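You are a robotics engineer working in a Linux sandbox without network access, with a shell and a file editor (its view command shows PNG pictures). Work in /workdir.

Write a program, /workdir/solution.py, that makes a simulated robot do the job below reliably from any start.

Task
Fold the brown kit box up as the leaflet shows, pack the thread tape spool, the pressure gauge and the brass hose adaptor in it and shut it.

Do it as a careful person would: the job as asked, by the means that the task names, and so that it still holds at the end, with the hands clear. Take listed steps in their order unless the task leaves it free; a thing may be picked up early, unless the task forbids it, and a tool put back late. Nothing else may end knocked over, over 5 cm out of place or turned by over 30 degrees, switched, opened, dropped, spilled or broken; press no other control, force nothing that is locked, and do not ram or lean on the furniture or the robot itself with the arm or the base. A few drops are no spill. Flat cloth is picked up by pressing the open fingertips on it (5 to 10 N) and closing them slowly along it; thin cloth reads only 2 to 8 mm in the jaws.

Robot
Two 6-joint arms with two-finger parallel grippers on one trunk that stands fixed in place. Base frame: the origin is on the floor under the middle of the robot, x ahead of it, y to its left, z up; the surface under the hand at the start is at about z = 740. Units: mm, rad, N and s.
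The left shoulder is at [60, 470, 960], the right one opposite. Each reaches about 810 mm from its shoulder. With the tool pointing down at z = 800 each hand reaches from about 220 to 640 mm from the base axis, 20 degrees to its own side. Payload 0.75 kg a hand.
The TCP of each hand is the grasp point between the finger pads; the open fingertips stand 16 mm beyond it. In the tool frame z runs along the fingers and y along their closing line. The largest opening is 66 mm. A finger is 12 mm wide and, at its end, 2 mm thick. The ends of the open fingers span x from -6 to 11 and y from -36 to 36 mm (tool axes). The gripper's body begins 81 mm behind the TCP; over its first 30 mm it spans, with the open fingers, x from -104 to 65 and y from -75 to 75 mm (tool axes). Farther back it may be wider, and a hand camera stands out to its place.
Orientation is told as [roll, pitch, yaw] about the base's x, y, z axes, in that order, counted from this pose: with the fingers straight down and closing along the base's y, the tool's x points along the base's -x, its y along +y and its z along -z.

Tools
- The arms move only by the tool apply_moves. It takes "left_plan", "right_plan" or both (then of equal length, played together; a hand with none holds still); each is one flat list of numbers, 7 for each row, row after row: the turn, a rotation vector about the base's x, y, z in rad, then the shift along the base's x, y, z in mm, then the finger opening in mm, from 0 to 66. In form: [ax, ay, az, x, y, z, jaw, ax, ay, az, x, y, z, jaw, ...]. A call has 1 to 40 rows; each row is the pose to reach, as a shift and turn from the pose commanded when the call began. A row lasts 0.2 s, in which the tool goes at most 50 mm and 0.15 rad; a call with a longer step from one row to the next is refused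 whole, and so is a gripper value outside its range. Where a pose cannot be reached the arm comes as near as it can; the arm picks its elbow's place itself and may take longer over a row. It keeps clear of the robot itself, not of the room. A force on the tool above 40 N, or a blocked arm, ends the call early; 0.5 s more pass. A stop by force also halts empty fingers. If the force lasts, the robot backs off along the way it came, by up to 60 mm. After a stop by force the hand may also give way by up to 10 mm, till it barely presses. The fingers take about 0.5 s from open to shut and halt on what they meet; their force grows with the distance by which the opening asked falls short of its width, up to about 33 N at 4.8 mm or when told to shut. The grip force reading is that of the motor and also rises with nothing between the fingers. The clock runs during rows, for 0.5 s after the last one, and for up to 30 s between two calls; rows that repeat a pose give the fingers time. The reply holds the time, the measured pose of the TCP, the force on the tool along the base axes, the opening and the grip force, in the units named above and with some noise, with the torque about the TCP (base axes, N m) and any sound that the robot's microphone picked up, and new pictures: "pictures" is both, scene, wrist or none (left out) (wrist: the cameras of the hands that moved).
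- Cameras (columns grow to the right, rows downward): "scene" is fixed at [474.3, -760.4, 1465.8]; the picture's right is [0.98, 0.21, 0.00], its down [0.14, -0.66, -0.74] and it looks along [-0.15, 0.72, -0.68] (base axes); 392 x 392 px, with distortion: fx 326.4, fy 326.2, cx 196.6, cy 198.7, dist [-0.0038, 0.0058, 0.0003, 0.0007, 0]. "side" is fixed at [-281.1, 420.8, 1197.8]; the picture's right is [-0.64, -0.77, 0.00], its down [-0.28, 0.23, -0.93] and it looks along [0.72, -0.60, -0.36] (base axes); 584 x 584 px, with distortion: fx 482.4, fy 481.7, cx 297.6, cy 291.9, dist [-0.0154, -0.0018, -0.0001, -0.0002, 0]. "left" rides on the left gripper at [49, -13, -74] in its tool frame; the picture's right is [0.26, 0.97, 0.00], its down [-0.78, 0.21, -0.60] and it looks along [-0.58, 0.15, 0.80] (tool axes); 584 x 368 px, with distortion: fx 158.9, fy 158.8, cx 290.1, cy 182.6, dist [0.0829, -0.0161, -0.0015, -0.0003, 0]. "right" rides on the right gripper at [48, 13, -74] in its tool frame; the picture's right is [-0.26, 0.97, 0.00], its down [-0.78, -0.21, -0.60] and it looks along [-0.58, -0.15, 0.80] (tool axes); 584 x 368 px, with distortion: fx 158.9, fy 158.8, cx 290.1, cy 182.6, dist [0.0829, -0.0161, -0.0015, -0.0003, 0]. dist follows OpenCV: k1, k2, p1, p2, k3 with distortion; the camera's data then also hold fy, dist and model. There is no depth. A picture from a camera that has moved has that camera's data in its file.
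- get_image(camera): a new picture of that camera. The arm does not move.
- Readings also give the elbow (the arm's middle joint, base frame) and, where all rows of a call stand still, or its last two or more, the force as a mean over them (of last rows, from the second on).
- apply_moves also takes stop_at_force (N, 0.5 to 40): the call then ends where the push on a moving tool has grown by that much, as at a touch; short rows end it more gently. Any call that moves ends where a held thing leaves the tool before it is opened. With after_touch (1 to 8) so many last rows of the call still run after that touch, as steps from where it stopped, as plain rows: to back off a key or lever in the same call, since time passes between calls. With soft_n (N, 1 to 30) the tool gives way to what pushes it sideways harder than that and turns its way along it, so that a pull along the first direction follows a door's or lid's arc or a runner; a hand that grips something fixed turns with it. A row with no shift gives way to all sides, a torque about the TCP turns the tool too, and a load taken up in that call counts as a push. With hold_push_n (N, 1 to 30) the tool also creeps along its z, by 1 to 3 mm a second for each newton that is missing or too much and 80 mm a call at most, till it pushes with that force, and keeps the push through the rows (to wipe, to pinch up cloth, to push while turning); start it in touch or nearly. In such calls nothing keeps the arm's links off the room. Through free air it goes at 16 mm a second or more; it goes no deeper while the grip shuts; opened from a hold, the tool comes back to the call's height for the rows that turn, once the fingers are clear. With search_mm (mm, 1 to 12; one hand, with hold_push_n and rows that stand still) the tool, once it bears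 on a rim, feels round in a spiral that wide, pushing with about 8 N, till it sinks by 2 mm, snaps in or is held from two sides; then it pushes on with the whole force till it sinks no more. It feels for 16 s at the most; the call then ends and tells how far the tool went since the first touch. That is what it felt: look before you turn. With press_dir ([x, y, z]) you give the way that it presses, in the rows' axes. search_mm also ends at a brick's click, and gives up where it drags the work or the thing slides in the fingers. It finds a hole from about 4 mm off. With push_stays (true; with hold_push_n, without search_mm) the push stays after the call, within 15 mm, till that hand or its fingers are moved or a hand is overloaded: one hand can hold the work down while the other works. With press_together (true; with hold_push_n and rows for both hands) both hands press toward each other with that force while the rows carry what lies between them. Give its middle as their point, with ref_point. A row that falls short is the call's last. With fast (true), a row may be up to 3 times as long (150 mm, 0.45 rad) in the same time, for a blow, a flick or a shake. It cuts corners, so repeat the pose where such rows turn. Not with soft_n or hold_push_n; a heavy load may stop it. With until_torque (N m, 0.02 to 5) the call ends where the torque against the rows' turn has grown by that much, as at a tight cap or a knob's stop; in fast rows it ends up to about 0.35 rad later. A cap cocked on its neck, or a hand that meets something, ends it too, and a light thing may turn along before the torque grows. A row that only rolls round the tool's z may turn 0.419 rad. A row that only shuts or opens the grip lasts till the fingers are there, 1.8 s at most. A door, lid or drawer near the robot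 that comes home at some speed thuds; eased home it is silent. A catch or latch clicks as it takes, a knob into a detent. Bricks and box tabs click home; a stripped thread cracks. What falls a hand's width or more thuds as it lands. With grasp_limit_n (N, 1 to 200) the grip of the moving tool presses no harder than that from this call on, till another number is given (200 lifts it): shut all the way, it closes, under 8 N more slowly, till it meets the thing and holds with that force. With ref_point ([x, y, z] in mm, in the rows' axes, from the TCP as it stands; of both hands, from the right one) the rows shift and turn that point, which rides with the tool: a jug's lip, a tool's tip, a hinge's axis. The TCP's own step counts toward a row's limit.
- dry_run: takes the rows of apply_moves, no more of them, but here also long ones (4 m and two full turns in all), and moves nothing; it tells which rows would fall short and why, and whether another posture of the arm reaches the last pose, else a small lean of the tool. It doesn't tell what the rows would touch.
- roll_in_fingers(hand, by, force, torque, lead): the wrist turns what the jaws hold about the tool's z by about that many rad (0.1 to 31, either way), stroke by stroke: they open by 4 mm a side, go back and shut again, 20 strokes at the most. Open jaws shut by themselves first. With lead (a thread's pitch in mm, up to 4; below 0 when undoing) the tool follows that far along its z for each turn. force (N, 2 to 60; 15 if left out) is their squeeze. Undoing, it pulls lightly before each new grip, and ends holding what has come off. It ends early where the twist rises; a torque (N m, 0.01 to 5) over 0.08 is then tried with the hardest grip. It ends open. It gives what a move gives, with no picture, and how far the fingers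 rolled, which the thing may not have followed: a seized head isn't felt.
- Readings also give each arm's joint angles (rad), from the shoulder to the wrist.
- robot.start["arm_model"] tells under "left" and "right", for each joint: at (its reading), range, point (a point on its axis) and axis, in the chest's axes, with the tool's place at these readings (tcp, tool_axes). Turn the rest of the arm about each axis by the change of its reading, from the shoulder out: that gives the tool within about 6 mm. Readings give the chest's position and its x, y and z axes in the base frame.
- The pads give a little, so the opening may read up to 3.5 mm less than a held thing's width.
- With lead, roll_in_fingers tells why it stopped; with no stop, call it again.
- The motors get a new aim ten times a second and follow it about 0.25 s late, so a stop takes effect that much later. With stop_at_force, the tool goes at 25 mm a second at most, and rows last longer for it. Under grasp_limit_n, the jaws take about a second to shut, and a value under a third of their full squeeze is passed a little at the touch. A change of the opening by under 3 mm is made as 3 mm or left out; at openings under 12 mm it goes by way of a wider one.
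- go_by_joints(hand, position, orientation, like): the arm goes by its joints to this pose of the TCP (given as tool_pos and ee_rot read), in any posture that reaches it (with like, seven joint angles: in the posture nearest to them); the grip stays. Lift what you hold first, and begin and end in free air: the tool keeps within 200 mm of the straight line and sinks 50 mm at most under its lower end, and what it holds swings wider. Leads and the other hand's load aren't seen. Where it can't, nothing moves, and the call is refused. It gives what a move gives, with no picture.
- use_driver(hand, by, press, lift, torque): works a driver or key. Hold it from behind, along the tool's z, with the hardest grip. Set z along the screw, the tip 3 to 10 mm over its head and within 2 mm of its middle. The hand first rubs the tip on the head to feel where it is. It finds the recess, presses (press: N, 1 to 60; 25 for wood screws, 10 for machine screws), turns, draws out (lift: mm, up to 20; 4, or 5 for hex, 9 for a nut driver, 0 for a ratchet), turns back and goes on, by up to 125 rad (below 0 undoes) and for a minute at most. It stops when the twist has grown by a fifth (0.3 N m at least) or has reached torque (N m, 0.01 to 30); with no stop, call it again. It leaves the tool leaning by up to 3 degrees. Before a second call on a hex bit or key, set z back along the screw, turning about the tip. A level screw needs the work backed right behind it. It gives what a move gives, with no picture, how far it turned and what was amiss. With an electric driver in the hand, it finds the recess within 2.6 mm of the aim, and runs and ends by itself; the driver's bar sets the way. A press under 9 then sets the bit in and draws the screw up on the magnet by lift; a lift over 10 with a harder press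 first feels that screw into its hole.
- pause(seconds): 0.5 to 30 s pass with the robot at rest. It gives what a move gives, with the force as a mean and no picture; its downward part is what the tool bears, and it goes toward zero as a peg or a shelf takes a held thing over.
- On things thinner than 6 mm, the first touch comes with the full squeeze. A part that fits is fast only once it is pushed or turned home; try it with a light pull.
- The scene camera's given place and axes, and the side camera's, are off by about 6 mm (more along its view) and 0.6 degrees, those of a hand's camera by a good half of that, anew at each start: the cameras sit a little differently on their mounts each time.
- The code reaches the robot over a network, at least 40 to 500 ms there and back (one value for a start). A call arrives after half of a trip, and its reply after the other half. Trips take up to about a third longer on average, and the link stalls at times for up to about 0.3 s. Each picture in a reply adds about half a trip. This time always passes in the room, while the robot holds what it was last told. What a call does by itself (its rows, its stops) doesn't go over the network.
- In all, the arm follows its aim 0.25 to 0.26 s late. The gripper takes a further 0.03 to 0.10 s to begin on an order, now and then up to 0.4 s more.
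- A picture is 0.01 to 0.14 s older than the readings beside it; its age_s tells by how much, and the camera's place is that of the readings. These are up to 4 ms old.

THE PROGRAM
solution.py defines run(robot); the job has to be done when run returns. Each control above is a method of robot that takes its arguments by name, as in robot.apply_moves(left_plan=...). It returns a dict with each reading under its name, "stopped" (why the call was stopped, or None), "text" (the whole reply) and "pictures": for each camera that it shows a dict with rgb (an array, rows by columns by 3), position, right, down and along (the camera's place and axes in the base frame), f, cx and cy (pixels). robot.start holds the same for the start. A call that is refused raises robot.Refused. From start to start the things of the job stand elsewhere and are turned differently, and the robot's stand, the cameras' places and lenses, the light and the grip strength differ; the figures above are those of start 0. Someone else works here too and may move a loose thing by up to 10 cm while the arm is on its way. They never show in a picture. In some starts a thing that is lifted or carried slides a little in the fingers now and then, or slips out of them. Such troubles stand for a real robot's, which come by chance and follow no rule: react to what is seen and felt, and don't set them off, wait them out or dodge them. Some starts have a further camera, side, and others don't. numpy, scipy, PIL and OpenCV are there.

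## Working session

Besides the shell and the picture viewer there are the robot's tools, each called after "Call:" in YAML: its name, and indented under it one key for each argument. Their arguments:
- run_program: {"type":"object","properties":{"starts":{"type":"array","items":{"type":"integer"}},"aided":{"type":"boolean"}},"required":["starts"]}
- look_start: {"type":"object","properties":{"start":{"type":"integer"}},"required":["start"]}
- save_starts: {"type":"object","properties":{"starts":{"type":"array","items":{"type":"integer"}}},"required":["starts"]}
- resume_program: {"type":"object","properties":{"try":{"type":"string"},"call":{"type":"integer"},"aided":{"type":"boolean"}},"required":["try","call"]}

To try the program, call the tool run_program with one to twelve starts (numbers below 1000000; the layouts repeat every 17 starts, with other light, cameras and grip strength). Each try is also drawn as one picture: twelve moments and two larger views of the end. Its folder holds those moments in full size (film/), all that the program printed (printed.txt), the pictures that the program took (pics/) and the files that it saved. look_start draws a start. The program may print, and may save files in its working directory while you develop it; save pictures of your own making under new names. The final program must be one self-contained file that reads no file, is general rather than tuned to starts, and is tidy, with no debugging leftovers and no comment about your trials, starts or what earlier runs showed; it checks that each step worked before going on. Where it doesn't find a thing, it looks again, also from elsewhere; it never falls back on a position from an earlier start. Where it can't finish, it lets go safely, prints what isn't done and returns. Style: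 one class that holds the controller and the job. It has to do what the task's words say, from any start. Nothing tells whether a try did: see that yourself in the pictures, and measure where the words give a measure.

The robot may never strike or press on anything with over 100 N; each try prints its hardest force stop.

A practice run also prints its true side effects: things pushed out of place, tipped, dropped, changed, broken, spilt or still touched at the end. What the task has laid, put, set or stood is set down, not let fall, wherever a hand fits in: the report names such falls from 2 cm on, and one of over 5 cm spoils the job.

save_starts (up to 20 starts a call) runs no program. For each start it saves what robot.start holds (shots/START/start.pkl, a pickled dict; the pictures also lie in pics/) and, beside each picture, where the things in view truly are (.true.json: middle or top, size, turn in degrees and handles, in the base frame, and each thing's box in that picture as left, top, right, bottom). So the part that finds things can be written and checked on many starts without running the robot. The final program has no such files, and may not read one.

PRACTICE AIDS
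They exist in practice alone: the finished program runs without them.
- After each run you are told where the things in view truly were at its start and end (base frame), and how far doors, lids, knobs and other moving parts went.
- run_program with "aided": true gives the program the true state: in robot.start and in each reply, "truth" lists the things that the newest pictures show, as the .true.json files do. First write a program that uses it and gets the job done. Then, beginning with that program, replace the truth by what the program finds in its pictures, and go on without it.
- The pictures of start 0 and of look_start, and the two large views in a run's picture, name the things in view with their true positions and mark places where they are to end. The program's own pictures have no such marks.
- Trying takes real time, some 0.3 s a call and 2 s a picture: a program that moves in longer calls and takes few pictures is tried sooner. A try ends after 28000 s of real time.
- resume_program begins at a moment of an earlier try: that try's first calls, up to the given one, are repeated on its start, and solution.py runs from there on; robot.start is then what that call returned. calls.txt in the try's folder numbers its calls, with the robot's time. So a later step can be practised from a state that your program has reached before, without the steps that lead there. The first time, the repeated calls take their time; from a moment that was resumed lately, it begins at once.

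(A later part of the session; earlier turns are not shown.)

```bash
cd /workdir && sed -n 1,430p part_job.py
```

```text
    # ---- small steps ----------------------------------------------------------------------

    def spot(self, name, point, folds=None):
        """A point of the flat blank as it lies in the room, with its panel's outward way and face normal."""
        axes, origin = self.frames(folds)[name][:2]
        return origin + axes @ np.r_[point, 0], axes @ np.r_[PANELS[name][2], 0], axes[:, 2]

    def at(self, x, y, z):
        axes, origin = self.box()
        return origin + axes @ [x, y, z]

    @staticmethod
    def finger_skin(axes, jaw=0.0, sides=(1, -1)):
        """Points on the edges of the fingers' last 40 mm, from the middle of the fingertips."""
        ring = np.linspace(FINGER_END, np.roll(FINGER_END, -1, 0), 4)[:-1].reshape(-1, 3)
        edges = FINGER_END + (FINGER_UP - FINGER_END) * np.linspace(0, 4 / 3, 21)[:, None, None]
        one = np.r_[ring, edges.reshape(-1, 3)] + Y * jaw / 2
        return np.concatenate([one * [1, side, 1] for side in sides]) @ np.swapaxes(axes, -1, -2)

    def behind(self, name, point, folds, skin, side=1):
        """Where the end of a finger with this skin goes to touch a panel near a point, from under or (-1) over it."""
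        axes, origin = self.frames(folds)[name][:2]
        corners = np.array(PANELS[name][3], float)
        normals = unit((np.roll(corners, -1, 0) - corners)[:, ::-1] * [1, -1])
        local = skin @ axes
        over = ((local[:, :2] + point) @ normals.T < (corners * normals).sum(1) + 1).all(1)
        return origin + axes @ np.r_[point, -side * (HALF + (side * local[over, 2]).max(initial=0))]

    def park(self, hand):
        self.let_go(hand)
        if np.linalg.norm(self.pose(hand)[1] - self.parking(hand)[1]) > 30:
            self.travel(hand, *self.parking(hand), self.jaw[hand])

    def let_go(self, hand):
        if hand == self.holder:
            self.holder = None
            tip = self.pose(hand)[1]
            self.move(hand, [(None, tip + 3 * Z, None, np.zeros(3))], free=False, rest=0)
            self.move(hand, [(None, tip + 65 * Z)])
            self.loosen(2, .01)

    def go(self, hand, axes, tip, jaw, zone=np.zeros((0, 4))):
        """Travel to a pose, with the other hand out of a zone and out of the way if it is idle; gives a shot from there."""
        other = OTHER[hand]
        if other != self.holder:
            centres, radii = self.balls(hand, axes, tip, jaw)
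            body = self.body(other)
            if self.gap(body[:, :3], body[:, 3], np.r_[zone, np.c_[centres, radii]]) < 25 or self.route(hand, axes, tip, jaw) is None:
                self.park(other)
        self.travel(hand, axes, tip, jaw, pictures='wrist')
        return self.shot(hand, self.reading)

    def approach(self, hand, axes, tip, jaw, *zone):
        self.watch_box([self.go(hand, axes, tip, jaw, *zone)])

    def look_at(self, keys, known, ranges=(210, 290), sight=-Z, hands=HANDS):
        """A shot of some points by the hand that has the best view; known lists the postures used, and grows."""
        best = np.inf, None
        for hand in hands:
            ways = self.viewpoints(hand, keys, ranges, sight, [q for h, q in known if h == hand])
            cost, index = self.choose(hand, ways, self.scenery(), (), best[0])
            if index is not None:
                best = cost, hand, ways.axes[index, 0], ways.tips[index, 0]
        if best[1] is None:
            raise RuntimeError('no hand gets a view')
        shot = self.go(*best[1:], 0, balls_at(np.linspace(keys.mean(0), best[3], 5), 30))
        known.append((best[1], self.aim[best[1]]))
        return shot

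    def watch_box(self, shots):
        """Fit the box to some shots; where they deny it, look for it further off."""
        state, doubt, place = self.state.copy(), self.doubt.copy(), self.place()
        self.fit(shots)
        borne, denied = self.evidence(shots)
        self.note('watch', borne, denied, self.place() - place)
        if borne > 30 and denied < .3 * borne:
            return
        self.state, self.doubt = state, doubt
        shots = shots + [self.shot(camera) for camera in self.fixed]
        _, staying = self.find_box(shots, place, (0, 0, 0), (14, 14, .08))
        there, agreement = self.find_box(shots, place, (130, 130, .65), (14, 14, .08))
        self.note('search', staying, agreement, there - place)
        if agreement > max(.3, staying * 1.15 + .05):
            self.believe(there)
        self.fit(shots)
        if np.linalg.norm((self.place() - place) * [1, 1, 150]) > 25:
            raise RuntimeError('the box has moved')

    def inspect(self, name, angles, along=(), sight=None):
        """Let go of the box, look at a panel and measure its crease; gives the angle."""
        self.let_go(self.holder or 'left')
        known = []
        for _ in range(3):
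            points, _, _, owner = self.rim(self.frames(), 14)
            _, out, face = self.spot(name, (0, 0), {name: 90})
            shot = self.look_at(points[np.isin(np.array(NAMES)[owner], (name, PANELS[name][0], *along))], known,
                                sight=unit(-out - .1 * face) if sight is None else sight)
            self.loosen(4, .03)
            self.watch_box([shot])
            if self.measure([shot], name, angles, along):
                break
        self.probe(shot['camera'], 'inspected ' + name, False)
        return self.folds()[name]

    def hold(self, hand, axes, tip, force, *zone):
        """Press the card down with the shut fingers."""
        skin, start = self.finger_skin(axes), self.box()
        low, spot = skin[skin[:, 2].argmin()], ((tip - start[1]) @ start[0])[:2]
        self.approach(hand, axes, self.at(*spot, 65) - low, 0, *zone)
        touch = self.at(*spot, HALF) - low
        self.move(hand, [(None, touch + 10 * Z)])
        self.holder = hand
        self.move(hand, [(None, touch), (None, touch, None, -force * Z)], 5, free=False)
        self.loosen(3, .015)

    def station(self, work, helper, hands, enough):
        """The cost of a step, where to move the box for it, the room needed, and the team for where the box now is."""
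        cost, hand, *indices = self.plan_team(work, helper, hands)
        zone = self.zone(zip((hand, OTHER[hand]), (work, helper), indices)) if hand else np.zeros((0, 4))
        cost += self.awkward(self.place()[None])[0] + .7 * sum(map(self.bother, self.in_the_way(zone)))
        self.note('team', cost, hand, indices)
        better = self.better_place(work, helper, hands, cost - .3) if cost > enough else None
        return (*(better if better and better[1] else (cost, [], zone)), hand, indices)

    def team_up(self, work, helper, hands=HANDS, enough=2.5):
        """Get the box to where two hands can follow two tracks well, and the parts out of their way.

        Gives the working hand, the two tracks as they then lie, and the way chosen from each.
        """
        for _ in range(6):
            start = self.place()
            cost, goals, zone, hand, indices = self.station(work, helper, hands, enough)
            if not np.isfinite(cost):
                break
            if not (goals or self.in_the_way(zone)):
                return hand, work, helper, *indices
            self.clear(zone)
            for goal in goals:
                self.shift_box(goal)
            enough = max(enough, cost)
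            work, helper = (ways and carried(ways, start, self.place()) for ways in (work, helper))
        raise RuntimeError('a part of the box is out of reach')

    def hold_for(self, work, spots, force, enough=3):
        """Team up for a track while the other hand holds the card down; gives the hand, its way and that way's axes."""
        hand, work, helper, index, other = self.team_up(work, self.holding(spots, work.push), HANDS, enough)
        self.hold(OTHER[hand], helper.axes[other, 0], helper.tips[other, 0], force)
        return hand, index, work.axes[index, 0]

    def shift_box(self, goal):
        """Slide the box to a place, held by a side or, while it is flat, under the fingertips."""
        start = self.place()
        _, hand, ways, index = self.plan_shift(self.handles(), start, goal)
        if hand is None:
            raise RuntimeError('the box is out of reach')
        zone = self.zone([(hand, ways, index)])
        self.note('shift', hand, start, goal)
        if not ways.jaw:
            self.hold(hand, ways.axes[index, 0], ways.tips[index, 0], 8, zone)
            return self.drag(hand, goal)
        self.approach(hand, ways.axes[index, 1], ways.tips[index, 1], ways.jaw, zone)
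        path = carried(ways, start, np.linspace(self.place(), goal, 7))
        stops = list(zip(path.axes[:, index, 0], path.tips[:, index, 0]))
        self.move(hand, stops[:1], 12)
        self.move(hand, [(None, None, 10), (None, None, 0), (), ()] + stops[1:], 12, free=False)
        self.state[SLOT['box']] = goal
        self.loosen(5, .05)
        self.move(hand, [(None, None, ways.jaw), (), (), (None, stops[-1][1] + 55 * Z)], 12, pictures='wrist')
        self.watch_box([self.shot(hand, self.reading)])

    def drag(self, hand, goal):
        for _ in range(4):
            shift = (goal - self.place()) * [1, 1, 0]
            if np.linalg.norm(shift) < 8:
                break
            tip = self.pose(hand)[1] * [1, 1, 0] + self.pose(hand, self.aim[hand])[1] * Z
            shift *= min(1, 120 / np.linalg.norm(shift))
            if not np.isfinite(self.effort(hand, track(self.pose(hand)[0][None], [tip + shift], 0, 0))[0]):
                break
            self.move(hand, [(None, tip, None, unit(shift) * 3 - 8 * Z), (None, tip + shift), (None, None, None, -8 * Z)],
                      12, free=False, pictures='wrist')
            shots = [self.shot(hand, self.reading)] + [self.shot(camera) for camera in self.fixed]
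            self.believe(self.find_box(shots, self.place() + (self.pose(hand)[1] - tip) * [.85, .85, 0], (40, 40, .2), (10, 10, .05))[0])
            self.fit(shots)
            self.probe(hand, 'dragged', False)
        self.let_go(hand)

    # ---- the parts ------------------------------------------------------------------------

    def spot_part(self, name, shots, middle, span):
        """Look for a part within a span of a middle; gives whether it was found."""
        place, _ = self.find_part(name, shots, middle, span, 6)
        place, agreement = self.find_part(name, shots, place, (8, 8), 2)
        self.note('part', name, place, agreement / len(shots), self.true_part(name))
        if agreement > .55:
            if np.isnan(place[2]) and np.hypot(*(place - self.parts.get(name, place))[:2]) < 10:
                place[2] = self.parts.get(name, place)[2]
            self.parts[name] = place
        return agreement > .55

    def seek_part(self, name):
        """Find a part anew: with the fixed cameras, then from above where it was, then all over the table."""
        places = [self.parts[name][:2]] if name in self.parts else []
        if any(self.spot_part(name, [self.shot(camera)], np.array([450, 0]), (280, 600)) for camera in self.fixed):
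            return
        known = []
        for place in places + [self.place()[:2], (400, -250), (560, -100), (560, 150), (350, -450), (350, 350), (300, 0)]:
            shot = self.look_at(placed(ring(80, 0), np.r_[place, 0]), known, (290, 380))
            if self.spot_part(name, [shot], np.array(place), (250, 250)):
                return
        raise RuntimeError(f'the {name} is not to be seen')

    def pick(self, name, yaws, leans, hands):
        """Take hold of a part, looking at it again from above and from close by; gives the hand."""
        for _ in range(5):
            place = np.nan_to_num(self.parts[name])
            ways = self.for_fingers(self.grasps(name, place, yaws, leans), self.scenery([name]))
            _, hand, index = self.choose_hand(ways, self.scenery(PARTS), hands)
            if hand is None:
                raise RuntimeError(f'the {name} is out of reach')
            shot = self.go(hand, ways.axes[index, 1], ways.tips[index, 1], 66, self.swept(hand, ways, index))
            if not self.spot_part(name, [shot], place, (130, 130)):
                self.seek_part(name)
                continue
            change = (self.parts[name] - place) * [1, 1, name == 'gauge']
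            if not (np.hypot(*change[:2]) < 25 and abs(wrap(change[2])) < .35):
                continue
            ways, place = carried(ways, place, place + change), self.parts[name]
            self.move(hand, [(ways.axes[index, 0], ways.tips[index, 0] + 32 * Z, ways.jaw)], 15, pictures='wrist')
            if self.spot_part(name, [self.shot(hand, self.reading)], place, (10, 10)):
                break
        else:
            raise RuntimeError(f'the {name} does not stay in view')
        tip = ways.tips[index, 0] + np.r_[(self.parts[name] - place)[:2], 0]
        self.move(hand, [(None, tip + 28 * Z), (None, tip)], 8)
        self.move(hand, [(None, None, 0)], free=False, rest=4)
        self.probe(hand, 'gripped', False)
        if not self.grips(hand, name):
            raise RuntimeError(f'the {name} is not in the jaws')
        return hand

    def grips(self, hand, name):
        return -5 < self.reading[hand + '_opening'] - PARTS[name][2] < 8

    def put(self, name, hand, axes, tip):
        """Carry a part to a pose, as low as what stands between allows, set it down and let go of it."""
        scenery = self.scenery([name])
        scenery = scenery[scenery[:, 2] < TABLE + 75]
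        for tries_left in (2, 1, 0):
            tools, tips = self.pose(hand, np.linspace(self.aim[hand], self.joints_for(hand, axes, tip), 25))
            near = np.linalg.norm(tips[:, None, :2] - scenery[:, :2], axis=2) < 52
            need = np.maximum(np.where(near, scenery[:, 2] + scenery[:, 3], 0).max(1, initial=0), tip[2] - 2) + 12
            tips[:, 2] = (need - np.linalg.norm(tips[:, None, :2] - tips[:, :2], axis=2)).max(1)
            try:
                self.move(hand, list(zip(tools, tips))[:1], 12, free=False, carrying=True, rest=0)
                self.move(hand, list(zip(tools, tips))[1:], 22, free=False, carrying=True)
                self.move(hand, [(axes, tip + 5 * Z)], 10, free=False, carrying=True, rest=0)
                self.move(hand, [(axes, tip), (None, None, None, -3 * Z)], 3, free=False)
                break
            except RuntimeError:
                self.parts[name] = np.r_[self.pose(hand)[1][:2], self.parts[name][2]]
                if not (tries_left and self.grips(hand, name)):
                    raise
        self.probe(hand, 'put', False)
        opening = min(66, self.reading[hand + '_opening'] + 9)
        self.move(hand, [(None, None, opening), (), (), (None, None, None, np.zeros(3)), (None, tip + 25 * Z)], 10, free=False, rest=0)
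        self.move(hand, [(None, tip + 75 * Z), (None, None, 66)], rest=2, pictures='wrist')
        if not self.spot_part(name, [self.shot(hand, self.reading)], tip, (60, 60)):
            self.seek_part(name)

    def plan_aside(self, name, hand, pose, zone, taker):
        """The cost of the best spot outside a zone for a part that a hand holds in a pose, and the pose there.

        The spot is to be easy for the hand that is to take the part next, or else far from the middle of the work.
        """
        start = np.r_[self.parts[name][:2], 0]
        spots = grid(np.arange(260, 730, 20), np.arange(-560, 660, 20), [0])
        spots = spots[self.inside_table(spots) > 42]
        bearing = np.arctan2(*(np.r_[spots, [start]] - self.shoulder[hand]).T[1::-1])
        spots[:, 2] = bearing[:-1] - bearing[-1]
        there = carried(track(pose[0][None], [pose[1]], 66, 0), start, spots)
        upright = carried(track(about(2, np.arange(4) * np.pi / 2) @ DOWN, [pose[1]], 66, 0), start, spots)
        ease = {h: np.minimum(self.effort(h, upright).min(1), 5) + np.maximum(
            np.linalg.norm((spots - self.shoulder[h])[:, :2], axis=1) - 540, 0) / 40 for h in HANDS}
        points = placed(np.array([[0, 0, 10.]]), spots)
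        solid = self.gap(points, 0, np.r_[self.scenery([name]), balls_at(self.footprint(self.place()), 0),
                                          balls_at(self.obstacles * [1, 1, 0] + TABLE * Z, 45)])
        free, middle = self.gap(points, 0, zone), np.linalg.norm(spots[:, :2] - (430, 50), axis=1)
        cost = (self.effort(hand, there)[:, 0] + (np.maximum(85 - solid, 0) / 20) ** 2
                + (2 * ease[taker] if taker else np.minimum(*ease.values()) / 2 + np.maximum(430 - middle, 0) / 50)
                + np.where(free < 42, 12 + ease[OTHER[hand]], (np.maximum(90 - free, 0) / 45) ** 2)
                + np.linalg.norm((spots - start)[:, :2], axis=1) / 500 + (np.maximum(90 - self.inside_table(spots), 0) / 45) ** 2)
        ways = track(there.axes[:, 0, 0], there.tips[:, 0], 66, np.where(solid > 45, cost, np.inf))
        cost, index = self.choose(hand, ways, self.scenery(PARTS))
        return cost, index is not None and (ways.axes[index, 0], ways.tips[index, 0])

    def set_aside(self, name, zone, taker=None):
        """Move a part out of a zone, to where it can be taken up again."""
        yaws = np.radians([yaw for yaw in range(0, 360, 15) if name != 'gauge' or 45 <= yaw % 180 <= 135])
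        options = []
        for hand in HANDS:
            for lean in ((-10, 0, 10), (-20, 20), (-30, 30), (-50, -40, 40, 50)):
                ways = self.for_fingers(self.grasps(name, np.nan_to_num(self.parts[name]), yaws, lean), self.scenery([name]))
                cost, index = self.choose(hand, ways, self.scenery(PARTS))
                if index is not None:
                    options.append((cost + self.plan_aside(name, hand, (ways.axes[index, 0], ways.tips[index, 0]), zone, taker)[0], hand, lean))
        cost, hand, leans = min(options, default=(np.inf, None, None))
        self.stuck.add(name)
        if not np.isfinite(cost):
            raise RuntimeError(f'there is no place for the {name}')
        self.pick(name, yaws, leans, [hand])
        self.stuck.remove(name)
        held = self.pose(hand, self.aim[hand])
        pose = self.plan_aside(name, hand, held, zone, taker)[1] or held
        self.note('aside', name, hand, cost, self.parts[name], pose[1])
        self.make_way(hand, *pose)
        self.put(name, hand, *pose)

    def make_way(self, hand, axes, tip):
        """Park the other hand if it is near the way to a pose."""
        centres, radii = self.balls(hand, *self.pose(hand, np.linspace(self.aim[hand], self.joints_for(hand, axes, tip), 9)), 66)
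        if self.gap(centres + 40 * Z, radii, self.body(OTHER[hand])).min() < 60:
            self.park(OTHER[hand])

    def clear(self, zone):
        for _ in range(7):
            crowd = self.in_the_way(zone)
            if not crowd:
                return
            self.set_aside(max(crowd, key=lambda name: np.linalg.norm(self.parts[name][:2] - (430, 100))), zone)
        self.stuck.update(crowd)
        raise RuntimeError('the parts are in the way')

    def berth(self, name):
        place = BERTHS[name][0]
        return np.r_[self.at(*place[:2], 0)[:2], self.place()[2] + place[2]]

    def lies_well(self, name):
        """Whether a part is in the box, clear of where the wings, the flap and the other parts go."""
        points = (self.part_balls(name)[:, :3] - self.box()[1]) @ self.box()[0]
        others = [np.linalg.norm(self.parts[name][:2] - self.berth(other)[:2]) - PARTS[other][0] - PARTS[name][0]
                  for other in PARTS if other != name and other not in self.packed]
        return bool((abs(points[:, :2] - (0, 2)) < (62, 43)).all()) and min(others, default=9) > 1

    def takes(self, name, yaws):
        return self.for_fingers(self.grasps(name, np.nan_to_num(self.parts[name]), yaws), self.scenery([name]))

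    def choose_packer(self):
        """Rank the hands by how well they get at the parts and into the box, and bring the box to the first."""
        tips = np.array([np.r_[self.berth(name)[:2], TABLE + 7] for name in PARTS])
        ways = track(self.box()[0] @ about(2, np.arange(4) * np.pi / 2) @ DOWN, tips, 60, 0)
        costs = {hand: self.station(ways, None, [hand], 1)[0]
                 + sum(min(self.choose(hand, self.takes(name, np.arange(12) * np.pi / 6), self.scenery(PARTS))[0], 4) for name in PARTS)
                 for hand in HANDS}
        self.packers = sorted(HANDS, key=costs.get)
        self.note('packers', costs)
        self.team_up(ways, None, self.packers[:1], 1.5)

    def pack(self, name):
        """Put a part at its berth in the box; gives whether it lies well."""
        flips = BERTHS[name][1] - BERTHS[name][0][2] + np.array([0, np.pi])
        yaws = flips if name == 'gauge' else np.radians(range(0, 360, 15))
        if not self.packers:
            self.choose_packer()
        hand = self.packers[0]
        self.packers.reverse()
        if np.isnan(self.parts[name][2]):
            self.spot_part(name, [self.look_at(self.part_balls(name)[:, :3], [])], self.parts[name], (100, 100))
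        self.team_up(self.grasps(name, self.berth(name), flips), None, [hand], 4)
        for _ in range(4):
            berths, efforts = self.grasps(name, self.berth(name), flips), self.effort(hand, self.takes(name, yaws))
            cost, index = self.choose(hand, berths._replace(dislike=efforts if name == 'gauge' else np.full(2, efforts.min())), self.scenery(PARTS))
            if cost < 8 or index is not None and self.in_box(self.parts[name]):
                break
            self.set_aside(name, balls_at(self.footprint(self.place()), 20), hand)
        if index is None:
            raise RuntimeError(f'the {name} is out of reach')
        self.watch_box([self.look_at(self.footprint(self.place())[:20], [], hands=[hand])])
        self.pick(name, yaws[index:index + 1] if name == 'gauge' else yaws, (0,), [hand])
        berths = self.grasps(name, self.berth(name), flips)
        self.make_way(hand, berths.axes[index, 0], berths.tips[index, 0])
        self.packers.reverse()
        self.put(name, hand, berths.axes[index, 0], berths.tips[index, 0])
        if self.lies_well(name):
            self.packed.add(name)
        return name in self.packed

    # ---- folding --------------------------------------------------------------------------

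    def arc(self, name, point, angles):
        return [self.spot(name, point, {name: a}) for a in angles]

    @staticmethod
    def pad_end(axes, way, jaw=PUSH_JAW):
        """From the middle of the open fingertips to the lower corner of the pad that lies toward a way."""
        corners = (FINGER_END[[0, 3]] + Y * jaw / 2 * np.sign(axes[:, 1] @ way)) @ axes.T
        return corners[corners[:, 2].argmin()]

    def pad_stances(self, way, leans, jaw=PUSH_JAW):
        """Ways to push against a direction with one pad of the open jaws: axes, the pad's end, dislike."""
        toward = np.degrees(np.arctan2(-way[1], -way[0]))
        options = [(lean, aside, roll) for lean in leans for aside in range(-36, 37, 9) for roll in (90, 270)]
        axes = np.array([leaning(toward, lean) @ DOWN @ turn(way * np.radians(aside)) @ leaning(0, 0, toward + roll)
                         for lean, aside, roll in options])
        return (axes, np.array([self.pad_end(a, way, jaw) for a in axes]),
                np.array([(lean / 30) ** 2 + (aside / 30) ** 2 for lean, aside, _ in options]))

    def steer(self, point, way):
        """What to add to each newton of a push so that it points toward the holding hand."""
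        aside, reach = np.cross(Z, way), self.pose(self.holder)[1] - point
        return aside * np.clip(reach @ aside / max(-reach @ way, 1), -.27, .27)

    def lift(self, hand, name, edge, hinge, last, end, pushes):
        """Put the pad on the table beside a flat panel, push at its edge and raise it by friction about a hinge.

        The pushes are those along the panel, at first and at last, and across it. Gives whether the pad kept its hold,
        which shows in the jaws being forced open a little.
        """
        def holds():
            return self.reading[hand + '_opening'] > idle + .25 + pushes[1] / 50

        (start, way, _), idle = self.spot(name, edge, {hinge: 0}), self.reading[hand + '_opening']
        aside, outside = self.steer(start, way), start + way * 7 - Z * HALF - end
        self.move(hand, [(None, outside + 7 * Z)])
        self.move(hand, [(None, outside, None, -5 * Z), (None, outside - way * 7),
                         (None, None, None, pushes[0] * (aside - way) - 3.5 * Z)], 4, free=False, rest=2)
        self.probe(hand, 'at edge')
        if holds():
            stops, radius = [], (start - self.frames()[hinge][2]) @ way
            angles = np.degrees(np.cumsum(np.minimum(1.2 + np.arange(40) * .2, 4.4)) / radius)
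```

```bash
cd /workdir && sed -n 430,871p part_job.py
```

```text
            angles = np.degrees(np.cumsum(np.minimum(1.2 + np.arange(40) * .2, 4.4)) / radius)
            for angle in angles[angles < last]:
                point, out, face = self.spot(name, edge, {hinge: angle})
                stops.append((None, point - face * HALF - end, None,
                              np.interp(angle / last, (.2, .8), pushes[:2]) * (aside - out) + face * pushes[2] * min(1, angle / 10)))
            self.move(hand, stops, 4.5, free=False)
            self.probe(hand, 'lifted')
        held = holds()
        self.move(hand, [(None, self.pose(hand, self.aim[hand])[1] + way * 10 + 6 * Z, None, np.zeros(3)),
                         (None, outside + way * 6 + 45 * Z)], 10, pictures='wrist')
        self.loosen(3, .02)
        return held

    def heel(self, name, angle):
        """The turn by which the hand leans back as it presses a panel over."""
        return turn(self.frames()[name][3] * -np.radians(np.clip((angle - 85) * .35, 0, 24)))

    def push_stops(self, name, edge, axes, end, first, last, crease, pry):
        """With the pad under a panel's raised edge, swing the panel from one angle to another."""
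        angles = np.linspace(first, last, int((last - first) / 11) + 2)
        aside, stops = self.steer(*self.spot(name, edge, {name: 0})[:2]), []
        for angle, (point, out, face) in zip(angles, self.arc(name, edge, angles)):
            under = axes[:, 2] if axes[:, 2] @ face < 0 else -out
            tip = point - face * HALF + under * np.clip((point[2] - TABLE - 4) * .8, 0, 13)
            strut, heel = np.interp(angle, (20, 80), (7, 0)), self.heel(name, angle)
            push = crease * (1 + angle / 300) + np.interp(angle, (last - 14, last + 1), (0, pry))
            stops.append((heel @ axes, tip - heel @ end, None, (aside - out) * strut + face * push))
        return [stops[0][:2]] + stops

    def pushing(self, name):
        """The ways to raise a flat panel and press it over."""
        fold = OVERFOLDS[name]
        start, way, _ = self.spot(name, fold.edge, {name: 0})
        inset = np.array(fold.further) - np.array(PANELS[name][2]) * 13
        tips = [start + way * 10, start + way * 10 + 50 * Z] + [p for p, _, _ in self.arc(name, inset, (20, 90, 120, fold.most))]
        heels = np.array([self.heel(name, a) for a in (0, 0, 20, 90, 120, fold.most)])
        axes, ends, dislike = self.pad_stances(way, (7, 13))
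        return track(heels @ axes[:, None], tips - apply(heels, ends[:, None]), PUSH_JAW, dislike)._replace(push=-LIFT_PUSHES[0] * way)

    def overfold(self, name):
        """Raise a flat panel by its edge and press it so far over that it springs back to where it is to stand."""
        fold = OVERFOLDS[name]
        hand, _, axes = self.hold_for(self.pushing(name), fold.spots, 22)
        way = self.spot(name, fold.edge, {name: 0})[1]
        end = self.pad_end(axes, way)
        self.approach(hand, axes, self.spot(name, fold.edge)[0] + way * 12 + 30 * Z - end, PUSH_JAW)
        children = [child for child in HINGES if PANELS[child][0] == name]
        for push in LIFT_PUSHES:
            if self.folds()[name] > 9:
                break
            held = self.lift(hand, name, fold.edge, name, 47, end, (push, LIFT_PUSHES[0] - 1, fold.crease))
            self.expect(name, 17 * held, 3)
            shots = [self.shot(hand, self.reading)]
            self.fit(shots)
            if not held:
                self.measure(shots, name, np.arange(0, 25, 4.0), children)
            self.probe(hand, 'rest', False)
        if self.folds()[name] <= 9:
            self.let_go(self.holder)
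            return False
        harder = self.pressed[name] = self.pressed.get(name, -1) + 1
        stops = self.push_stops(name, fold.further, axes, end, self.folds()[name], fold.most + 3 * harder, fold.crease, fold.pry + harder)
        self.move(hand, [(None, stops[0][1] + way * 15)], 10)
        self.move(hand, stops, 7, free=False, rest=2)
        self.probe(hand, 'pressed')
        if (self.pose(hand)[1] - stops[-1][1])[2] < -10:
            self.expect(name, 0, 10)
            raise RuntimeError(f'the {name} was not under the finger')
        if fold.dwell:
            for _ in range(4):
                self.wait(1.5)
                reach = self.pose(hand)[1] + self.heel(name, fold.most) @ end - self.frames()[name][2]
                self.note('angle', np.degrees(np.arctan2(reach[2], reach @ way)))
                if np.degrees(np.arctan2(reach[2], reach @ way)) > fold.most + 3 * harder - 3:
                    break
                self.move(hand, [(None, None, None, self.load[hand] + 2.5 * unit(self.load[hand]))], free=False)
            self.wait(fold.dwell)
            self.probe(hand, 'dwelt')
        stops, back = [], np.linspace(fold.most - 20, fold.most * .45, 4)
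        for angle, (point, _, face) in zip(back, self.arc(name, np.array(fold.further) - np.array(PANELS[name][2]) * 13, back)):
            heel = self.heel(name, angle)
            stops.append((heel @ axes, point - face * 6 - heel @ end, None, np.zeros(3)))
        self.expect(name, fold.rest, 6)
        self.move(hand, stops + [(None, stops[-1][1] + 40 * Z)], 12)
        for ear in children:
            self.expect(ear, -24, 10)
        angle = self.inspect(name, np.arange(0, 130, 5.0), children)
        for ear in children:
            self.expect(ear, np.interp(angle, (83, 96), (0, -46)), 7)
        return angle > fold.least

    def ear_poses(self, name, angles):
        """How the tool may pinch an ear from above as that turns through some angles: axes, fingertips, dislike."""
        side, sign = PANELS[name][0], int(name[-1] + '1')
        options = [(lean, flip) for lean in (-16, -8, 0, 8, 16) for flip in (1, -1)]
        grasps = np.array([about(2, np.radians(lean)) @ np.c_[Y * flip * -sign, Z * flip, -sign * X] for lean, flip in options])
        folds = [{name: a, side: 88} for a in angles]
        return (np.array([self.frames(f)[name][0] for f in folds]) @ grasps[:, None],
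                np.array([self.spot(name, (sign * 118.5, PANELS[name][2][1] * 101.3), f)[0] for f in folds]),
                np.array([(lean / 20) ** 2 for lean, _ in options]))

    def turning(self, name):
        axes, tips, dislike = self.ear_poses(name, np.r_[self.folds()[name], np.linspace(self.folds()[name], 148, 6)])
        return track(axes, tips + np.eye(7)[0, :, None] * Z * 45, 20, dislike)

    def fold_ear(self, name):
        """Pinch an ear and turn it about its crease, far enough that it stays across the box."""
        hand, index, axes = self.hold_for(self.turning(name), EAR_SPOTS, 12)
        self.approach(hand, axes, self.ear_poses(name, [self.folds()[name]])[1][0] + 45 * Z, 40)
        axes, tips, _ = self.ear_poses(name, np.linspace(self.folds()[name], 148, 15))
        self.move(hand, [(axes[index, 0], tips[0])], 12)
        self.move(hand, [(None, None, 12), (None, None, 0), (), ()] + list(zip(axes[index], tips)), 10, free=False, rest=2)
        self.probe(hand, 'turned')
        self.wait(5)
        axes, tips, _ = self.ear_poses(name, [130, 110, 95, 86])
        self.expect(name, 87, 6)
        self.move(hand, list(zip(axes[index], tips)) + [(None, None, 30), (), (), (None, tips[-1] + 45 * Z)], 12)
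        return self.inspect(name, np.arange(-45, 130, 5.0)) > 72

    def tilt(self, angle):
        """The turn by which a tool comes to point further toward the lid."""
        return turn(self.box()[0][:, 0] * np.radians(angle))

    def fold_front(self):
        """Raise the front wall, roll the inner wall over the ears and press its tabs home."""
        course = ((10, -167, 3), (10, -167, 53), (38, -186, 10), (38, -66, 88), (30, -52, 47), (20, -52, 26), (0, -52, 9))
        way = -self.box()[0][:, 1]
        axes, _, dislike = self.pad_stances(way, (0,))
        ways = track(np.array([self.tilt(lean) for lean, _, _ in course]) @ axes[:, None],
                     [self.at(0, y, z) for _, y, z in course], 36, dislike)._replace(push=-11 * way, alone=1)
        hand, _, steep = self.hold_for(ways, FRONT_SPOTS, 21, 3.5)
        axes = self.tilt(-10) @ steep
        if self.folds()['front'] < 35:
            end = self.pad_end(steep, -self.box()[0][:, 1])
            self.approach(hand, steep, self.at(0, -184, 55) - end, PUSH_JAW)
            if not any(self.folds()['front'] > 8 or self.lift_front(hand, end, push - 3) for push in LIFT_PUSHES):
                self.let_go(self.holder)
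                return False
            self.raise_front(hand, axes)
        else:
            self.close_front(hand, axes)
        self.roll_inner(hand, axes)
        clicked = self.pinch_front(hand, axes)
        for name, angle in (('front', 89), ('top', 80), ('inner', 99)) if clicked else (('front', 52), ('top', 45), ('inner', 48)):
            self.expect(name, angle, 3 if clicked else 8)
        angle = self.inspect('front', np.arange(0, 110, 5.0), ('top',))
        if angle < 35:
            self.expect('top', 0, 3)
            self.expect('inner', 0, 3)
        return angle > 80 and clicked

    def lift_front(self, hand, end, push):
        """Raise the front wall, with the inner wall on it, until it stays clear of the table."""
        held = self.lift(hand, 'inner', (0, -171.9), 'front', 46, end, (push, 7, 2))
        self.expect('front', 13 if held else 3, 4)
        shots = [self.shot(hand, self.reading)]
        self.fit(shots)
        self.measure(shots, 'front', np.arange(0, 31, 3.0), ('top', 'inner'))
        self.probe(hand, 'rest', False)
        return self.folds()['front'] > 8 - 3 * held

    def raise_front(self, hand, axes):
        """With the back of the far finger under the inner wall's edge, swing the front wall up against the ears."""
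        tool, slope, across = self.tilt(38) @ axes, self.tilt(38 - 23) @ -Z, self.tilt(38) @ self.box()[0][:, 1]
        stops = [(tool, self.at(0, -195, 40), 0), (None, self.at(0, -188, 12))]
        for i, angle in enumerate(np.linspace(self.folds()['front'], 88, 12)):
            point, out, face = self.spot('inner', (0, -171.9), {'front': angle, 'top': 7 * bool(i), 'inner': 5 * bool(i)})
            jaw = np.interp(angle, (50, 88), (0, 56))
            tip = point - face * HALF + (slope if slope @ face < 0 else -out) * np.clip(point[2] - TABLE - 7, 0, 19)
            stops.append((None, tip - across * (2 + jaw / 2), jaw, (face * 2.6 - out * np.interp(angle, (35, 75), (4, 0))) * bool(i)))
        self.move(hand, stops[:2], 14)
        self.move(hand, stops[2:], 7, free=False, rest=0)
        self.expect('front', 88, 3)
        self.probe(hand, 'front up')

    def close_front(self, hand, axes):
        """Push a front wall whose inner wall is already bent up against the ears with the near finger."""
        tool = self.tilt(38) @ axes
        end, stops = self.pad_end(tool, -self.box()[0][:, 1], 66), []
        self.approach(hand, tool, self.at(0, -140, 85) - end, 66)
        for angle in np.linspace(min(self.folds()['front'], 80) - 12, 91, 7):
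            point, _, face = self.spot('front', (0, -102), {'front': angle})
            stops.append((None, point - face * HALF - end, None, face * np.interp(angle, (45, 90), (0, 6.5)) * bool(stops)))
        self.move(hand, stops, 7, free=False, rest=0)
        self.expect('front', 90, 3)
        self.probe(hand, 'front up')

    def roll_inner(self, hand, axes):
        """Bend the inner wall over the ears with the far finger while the near one comes to back the front wall."""
        back, first, stops = self.box()[0][:, 1], min(self.folds()['top'] + self.folds()['inner'] + 12, 115), []
        for total in np.linspace(first, 130, int((130 - first) / 12) + 2):
            top, lean = min(total * .75, 92), np.interp(total, (45, 90, 130), (38, 30, 20))
            chain, tool, across = {'front': 90.5, 'top': top, 'inner': total - top}, self.tilt(lean) @ axes, self.tilt(lean) @ back
            tip = self.behind('inner', (0, np.interp(total, (95, 130), (-152.4, -158))), chain,
                              self.finger_skin(tool, 0, [np.sign(tool[:, 1] @ back)]))
            backed = max(first > 50, np.interp(total, (50, 105), (0, 1)))
            jaw = min(56, (tip - self.at(0, -68, 0)) @ back / (across @ back) + 28 * (1 - backed))
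            push = [np.interp(total, (10, 50, 90, 130), row) for row in ((5, 7.5, 8, 8), (-1, 0, 1.5, 2.5), (0, 0, 2 * backed, 6))]
            _, out, face = self.spot('inner', (0, 0), chain)
            stops.append((tool, tip - across * jaw / 2, jaw, push @ np.array([face, out, back])))
        for name, angle in (('front', 50), ('top', 48), ('inner', 20)):
            self.expect(name, angle, 6)
        self.move(hand, stops + [(None, None, None, back * 2 - 8 * Z)], 4, free=False)
        self.probe(hand, 'rolled')

    def pinch_front(self, hand, axes):
        """Squeeze the inner wall against the front wall by its edge and stroke it down; gives whether its tabs clicked."""
        back, holder = self.box()[0][:, 1], self.holder
        self.let_go(holder)
        self.move(holder, [(None, self.pose(holder)[1] + 60 * back + 25 * Z)])
        self.heard = ''
        for _ in range(3):
            self.move(hand, [(self.tilt(lean) @ axes, self.at(0, y, z), jaw, push * (back * .5 - Z)) for lean, y, z, jaw, push in (
                (12, -48, 15, 41, 5), (4, -49, 10, 38, 2), (0, -56, 8, 22, 0), (0, -63, 8, 0, 0))], 3, free=False)
            self.wait(2)
            self.probe(hand, 'pinched')
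            for limit in (16, 11, 7):
                if 'click' not in self.heard and self.reading[hand + '_opening'] < 11.5:
                    self.move(hand, [(None, self.pose(hand)[1] - 3 * Z, None, -24 * Z)], free=False, rest=5, grasp_limit_n=limit)
                    self.probe(hand, 'pushed')
            self.move(hand, [(None, self.pose(hand)[1], 24, np.zeros(3)), (), ()], free=False, grasp_limit_n=200)
            if 'click' in self.heard:
                break
        self.move(hand, [(None, self.at(0, -64, 25), 44), (None, self.at(0, -68, 100))], 12)
        self.loosen(5, .04)
        return 'click' in self.heard

    # ---- the lid --------------------------------------------------------------------------

    def cradle(self, axes, back, lid, jaw):
        """Where the fingertips go to have one on the lid and the other behind the back wall."""
        point, out, face = self.spot('lid', (0, 162.7), {'back': back, 'lid': lid})
        return point - face * (HALF + .5) - axes[:, 1] * np.sign(axes[:, 1] @ out) * (jaw / 2 + 1)

    def shut_lid(self):
        """Swing the back wall and the lid up, tuck the flap in behind the inner wall and press the lid home."""
        options = [(aside, roll) for aside in range(-24, 25, 8) for roll in (0, 180)]
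        dislike = np.array([(aside / 18) ** 2 for aside, _ in options])
        tracks = [track(self.box()[0] @ np.array([leaning(toward, lean, roll) @ about(1, np.radians(aside)) for aside, roll in options]),
                        [self.at(0, y, z) for y, z in tips], jaw, dislike)
                  for toward, lean, jaw, tips in ((-90, 42, 30, ((280, 5), (90, 150), (48, 55), (46, 32))),
                                                  (90, 50, 8, ((-66, 53), (-108, 125), (-27, 59))))]
        hand, rear, fore, index, other = self.team_up(*tracks)
        front, axes = OTHER[hand], rear.axes[index, 0]
        if self.folds()['back'] < 40:
            self.approach(front, fore.axes[other, 0], self.at(0, -80, 90), 8)
            self.move(front, [(None, self.at(0, -68, 62))])
            self.holder = front
            self.move(front, [(None, self.at(0, -65.5, 51)), (None, None, None, -14 * Z)], 4, free=False)
            self.raise_lid(hand, axes)
            self.holder = None
            self.move(front, [(None, self.at(0, -68, 55), None, np.zeros(3)), (None, self.at(0, -105, 65), 0)], 12, rest=0)
        else:
            self.approach(hand, axes, self.at(0, 135, 130), 0)
            self.bring_lid(hand, axes, self.folds()['back'] + self.folds()['lid'] - 15)
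            self.approach(front, fore.axes[other, 0], self.at(0, -115, 125), 0)
        self.tuck_flap(hand, front, axes)
        for name, angle in (('back', 88), ('lid', 92), ('flap', 86)):
            self.expect(name, angle, 3)
        if self.inspect('lid', np.arange(20, 105, 5.0), sight=unit(self.box()[0] @ [-.7, .3, -1])) > 84:
            return True
        self.expect('flap', 58, 6)
        return False

    @staticmethod
    def lid_chain(total):
        """How the creases of back wall and lid share a turn."""
        lid = max(total - 90, min(total * .28, 12))
        return {'back': total - lid, 'lid': lid}

    def raise_lid(self, hand, axes):
        """Lift the lid from under its flap until it stays clear of the table, get under it and swing it up."""
        self.approach(hand, axes, self.at(0, 290, 45), 0)
        for _ in range(3):
            if self.folds()['back'] > 7:
                break
            self.move(hand, [(None, self.at(0, 285, 20)), (None, self.at(0, 275, 4))])
            stops = []
            for total in (0, 0, 2, 5, *range(10, 61, 5)):
                point, out, face = self.spot('lid', (0, 246), self.lid_chain(total))
                stops.append((None, point + face * 2.5, None, (face * 1.6 * min(1, total / 5) - 4 * out) * bool(stops)))
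            self.move(hand, stops, 9, free=False)
            self.probe(hand, 'lifted')
            self.move(hand, [(None, self.spot('lid', (0, 250), self.lid_chain(40))[0], None, np.zeros(3)),
                             (None, self.spot('lid', (0, 275), self.lid_chain(20))[0]), (None, self.at(0, 300, 80))], 16, pictures='wrist')
            self.loosen(3, .02)
            self.expect('back', 16, 6)
            self.expect('lid', 1, 2)
            shots = [self.shot(hand, self.reading)]
            self.measure(shots, 'back', np.arange(0, 31, 3.0), ('lid', 'flap', 'wing+', 'wing-'))
            self.probe(hand, 'rest', False)
        if self.folds()['back'] <= 7:
            raise RuntimeError('the lid did not come up')
        self.move(hand, [(None, self.at(0, 295, 30)), (None, self.at(0, 262, 10))], 16)
        self.bring_lid(hand, axes, 10)

    def bring_lid(self, hand, axes, first):
        """Push the lid from behind, from a total turn on, until the open fingers cradle it half shut."""
        stops = []
        for total in range(int(min(first, 100)), 111, 10):
            face = self.spot('lid', (0, 228), self.lid_chain(total))[2]
            y = np.interp(total, (10, 40, 80, 110), (234, 224, 215, 175))
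            stops.append((axes, self.behind('lid', (0, y), self.lid_chain(total), self.finger_skin(axes)), None,
                          face * 280 / (y - 117.7 + 51 * (total < 95))))
        self.move(hand, stops, 12, free=False)
        self.probe(hand, 'up')
        self.move(hand, [(axes, self.cradle(axes, 90, lid, jaw), jaw, self.spot('lid', (0, 0), {'back': 90, 'lid': lid})[2] * force)
                         for lid, jaw, force in ((28, 20, 5), (38, 45, 6), (48, 57, 6), (58, 57, 6))]
                  + [(None, None, None, -6 * Z)], 10, free=False)
        for name, angle in (('back', 90), ('lid', 59), ('flap', 57)):
            self.expect(name, angle, 3)
        self.probe(hand, 'cradle')

    def tuck_flap(self, hand, front, axes):
        """With one hand on the lid, bend the flap in with the other and lower both until it is behind the inner wall."""
        def on_flap(back, lid, flap, off):
            point, _, face = self.spot('flap', (0, 267.6), {'back': back, 'lid': lid, 'flap': flap})
            return point - face * (HALF + 1 + off), face

        self.move(front, [(None, self.at(0, -110, 125))], 12, pictures='wrist')
        self.loosen(2, .01)
        self.fit([self.shot(front, self.reading)])
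        self.probe(front, 'over flap', False)
        way, tool = self.box()[0][:, 1], self.pose(front, self.aim[front])[0]
        start = [self.folds()[name] for name in ('back', 'lid', 'flap')]
        self.move(front, [(None, on_flap(*start, 14)[0])], 12)
        rows = {hand: [], front: []}
        course = np.array([(*start, 0, 5), (88, 61, 80, 4, 5), (88, 65, 108, 9, 5), (88, 78, 104, 9, 8)])
        for back, lid, flap, push, press in np.concatenate([np.linspace(a, b, 7)[1:] for a, b in zip(course, course[1:])]):
            tip, face = on_flap(back, lid, flap, 0)
            rows[front].append((self.joints_for(front, tool, tip), 0, face * push))
            rows[hand].append((self.joints_for(hand, axes, self.cradle(axes, back, lid, 57)), 57, -press * Z - .6 * push * (face @ way) * way))
        self.play(rows, free=False, rest=2)
        self.probe(front, 'in')
        tip = self.pose(front)[1]
        self.play({front: self.rows_along(front, [(None, tip - way * 5, None, np.zeros(3)), (None, tip - way * 50 + Z * 12)], 5),
                   hand: [(self.aim[hand], 57, -8 * Z)]}, free=False)
        self.probe(front, 'out')
        self.move(hand, [(axes, self.cradle(axes, 89, 84, 57), 57, -11 * Z)], 4, free=False, pictures='wrist')
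        self.probe(hand, '84')
        self.move(front, [(None, self.at(0, -80, 90)), (None, self.at(0, -45, 85))], 12)
        self.move(front, [(None, self.at(0, -42, 66), None, -2 * Z), (None, self.at(0, -42, 53), None, -4 * Z)], 3, free=False, rest=2)
        self.probe(front, 'home')
        self.move(hand, [(None, None, None, np.zeros(3)), (None, self.at(0, 75, 110))], 10, free=False)
        self.move(front, [(None, None, None, np.zeros(3)), (None, self.at(0, -60, 115))], 10)
        self.loosen(6, .04)

    # ---- the job --------------------------------------------------------------------------

    def survey(self):
        """Find the leaflet, the blank, the table's edges and the parts, and calibrate the arms on the blank."""
        self.calibrate_mounts()
        shots = [self.shot(camera, self.robot.start) for camera in self.fixed]
        self.find_leaflet(shots)
        for hand in HANDS:
            self.park(hand)
        shots += [self.shot(camera) for camera in self.fixed]
        place, agreement = self.find_box(shots, [420, 100, 0], (180, 340, np.pi), (20, 20, np.pi / 24))
        for spot in ((400, 150), (400, -150)):
            if agreement < .4:
                shots.append(self.look_at(placed(ring(150, 0), (*spot, 0)), [], (380, 450)))
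                place, agreement = self.find_box(shots, [420, 100, 0], (180, 340, np.pi), (20, 20, np.pi / 24))
        if agreement < .4:
            raise RuntimeError('the blank is not to be seen')
        self.believe(place)
        self.fit(shots[-len(self.fixed):])
        self.find_leaflet(shots)
        known = []
        for hand in HANDS:
            for _ in range(3):
                shots.append(self.look_at(self.footprint(self.place()), known, (230, 330, 450), hands=[hand]))
                self.fit(shots[-1:], (30, 18, 10, 5, 2.5, 2))
                self.note('tour', hand, self.evidence(shots[-1:]), self.place())
            self.park(hand)
        self.find_table(shots)
        for name in PARTS:
            self.seek_part(name)

    def recover(self):
        """Back both hands off, leaving what they hold, and find the box and the parts again."""
        self.holder = None
        self.play({hand: self.rows_along(hand, [(*self.pose(hand), None, np.zeros(3))], 10) for hand in HANDS}, free=False)
        for hand in HANDS:
            axes, tip = self.pose(hand)
            if tip[2] < TABLE + 120:
                jaw = min(66, max(self.jaw[hand], self.reading[hand + '_opening'] + 12))
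                back = tip - axes[:, 2] * 30
                self.move(hand, [(axes, tip, jaw), (), (), (None, back),
                                 (None, back + 55 * Z + 20 * unit(tip - self.pose(OTHER[hand])[1]))], 10, grasp_limit_n=200)
        for hand in HANDS:
            self.park(hand)
        shots = [self.shot(camera) for camera in self.fixed]
        place, agreement = self.find_box(shots, self.place(), (130, 130, .65), (14, 14, .08))
        if agreement > .3:
            self.believe(place)
            self.fit(shots)
        self.watch_box([self.look_at(self.footprint(self.place()), [], (290, 380))])
        for name in PARTS:
            if name not in self.packed:
                self.seek_part(name)

    def repeat(self, what, step, *details):
        """Do a step until it has worked, setting things straight after any trouble."""
        if what in self.done: return  # dev
        trouble = False
        for _ in range(6):
            try:
                if trouble:
                    self.recover()
                trouble = False
                if step(*details):
                    self.done.append(what)
                    self.note('DONE', what)
                    self.keep(what)
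                    return
                self.note('AGAIN', what)
            except (RuntimeError, self.robot.Refused) as error:
                print(f'While trying to {what}: {error}.')
                trouble = True
        raise RuntimeError(f'could not {what}')

    def in_turn(self, names, ways, spots, step):
        """Fold some panels, each time the one that is easiest to get at."""
        names = list(names)
        names = [name for name in names if f'fold the {name}' not in self.done]  # dev
        while names:
            name = min(names, key=lambda n: self.plan_team(ways(n), self.holding(spots(n), ways(n).push))[0])
            self.repeat(f'fold the {name}', step, name)
            names.remove(name)

    def work(self):
        self.repeat('find the things', lambda: self.survey() or True)
        self.in_turn(('side-', 'side+'), self.pushing, lambda name: OVERFOLDS[name].spots, self.overfold)
        self.in_turn([name for name in HINGES if 'ear' in name], self.turning, lambda name: EAR_SPOTS, self.fold_ear)
        self.repeat('lock the front wall', self.fold_front)
        self.in_turn(('wing-', 'wing+'), self.pushing, lambda name: OVERFOLDS[name].spots, self.overfold)
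        self.repeat('fold the flap', self.overfold, 'flap')
        for name in PARTS:
            self.repeat(f'pack the {name}', self.pack, name)
        self.repeat('shut the lid', self.shut_lid)
        for hand in HANDS:
            self.park(hand)
```

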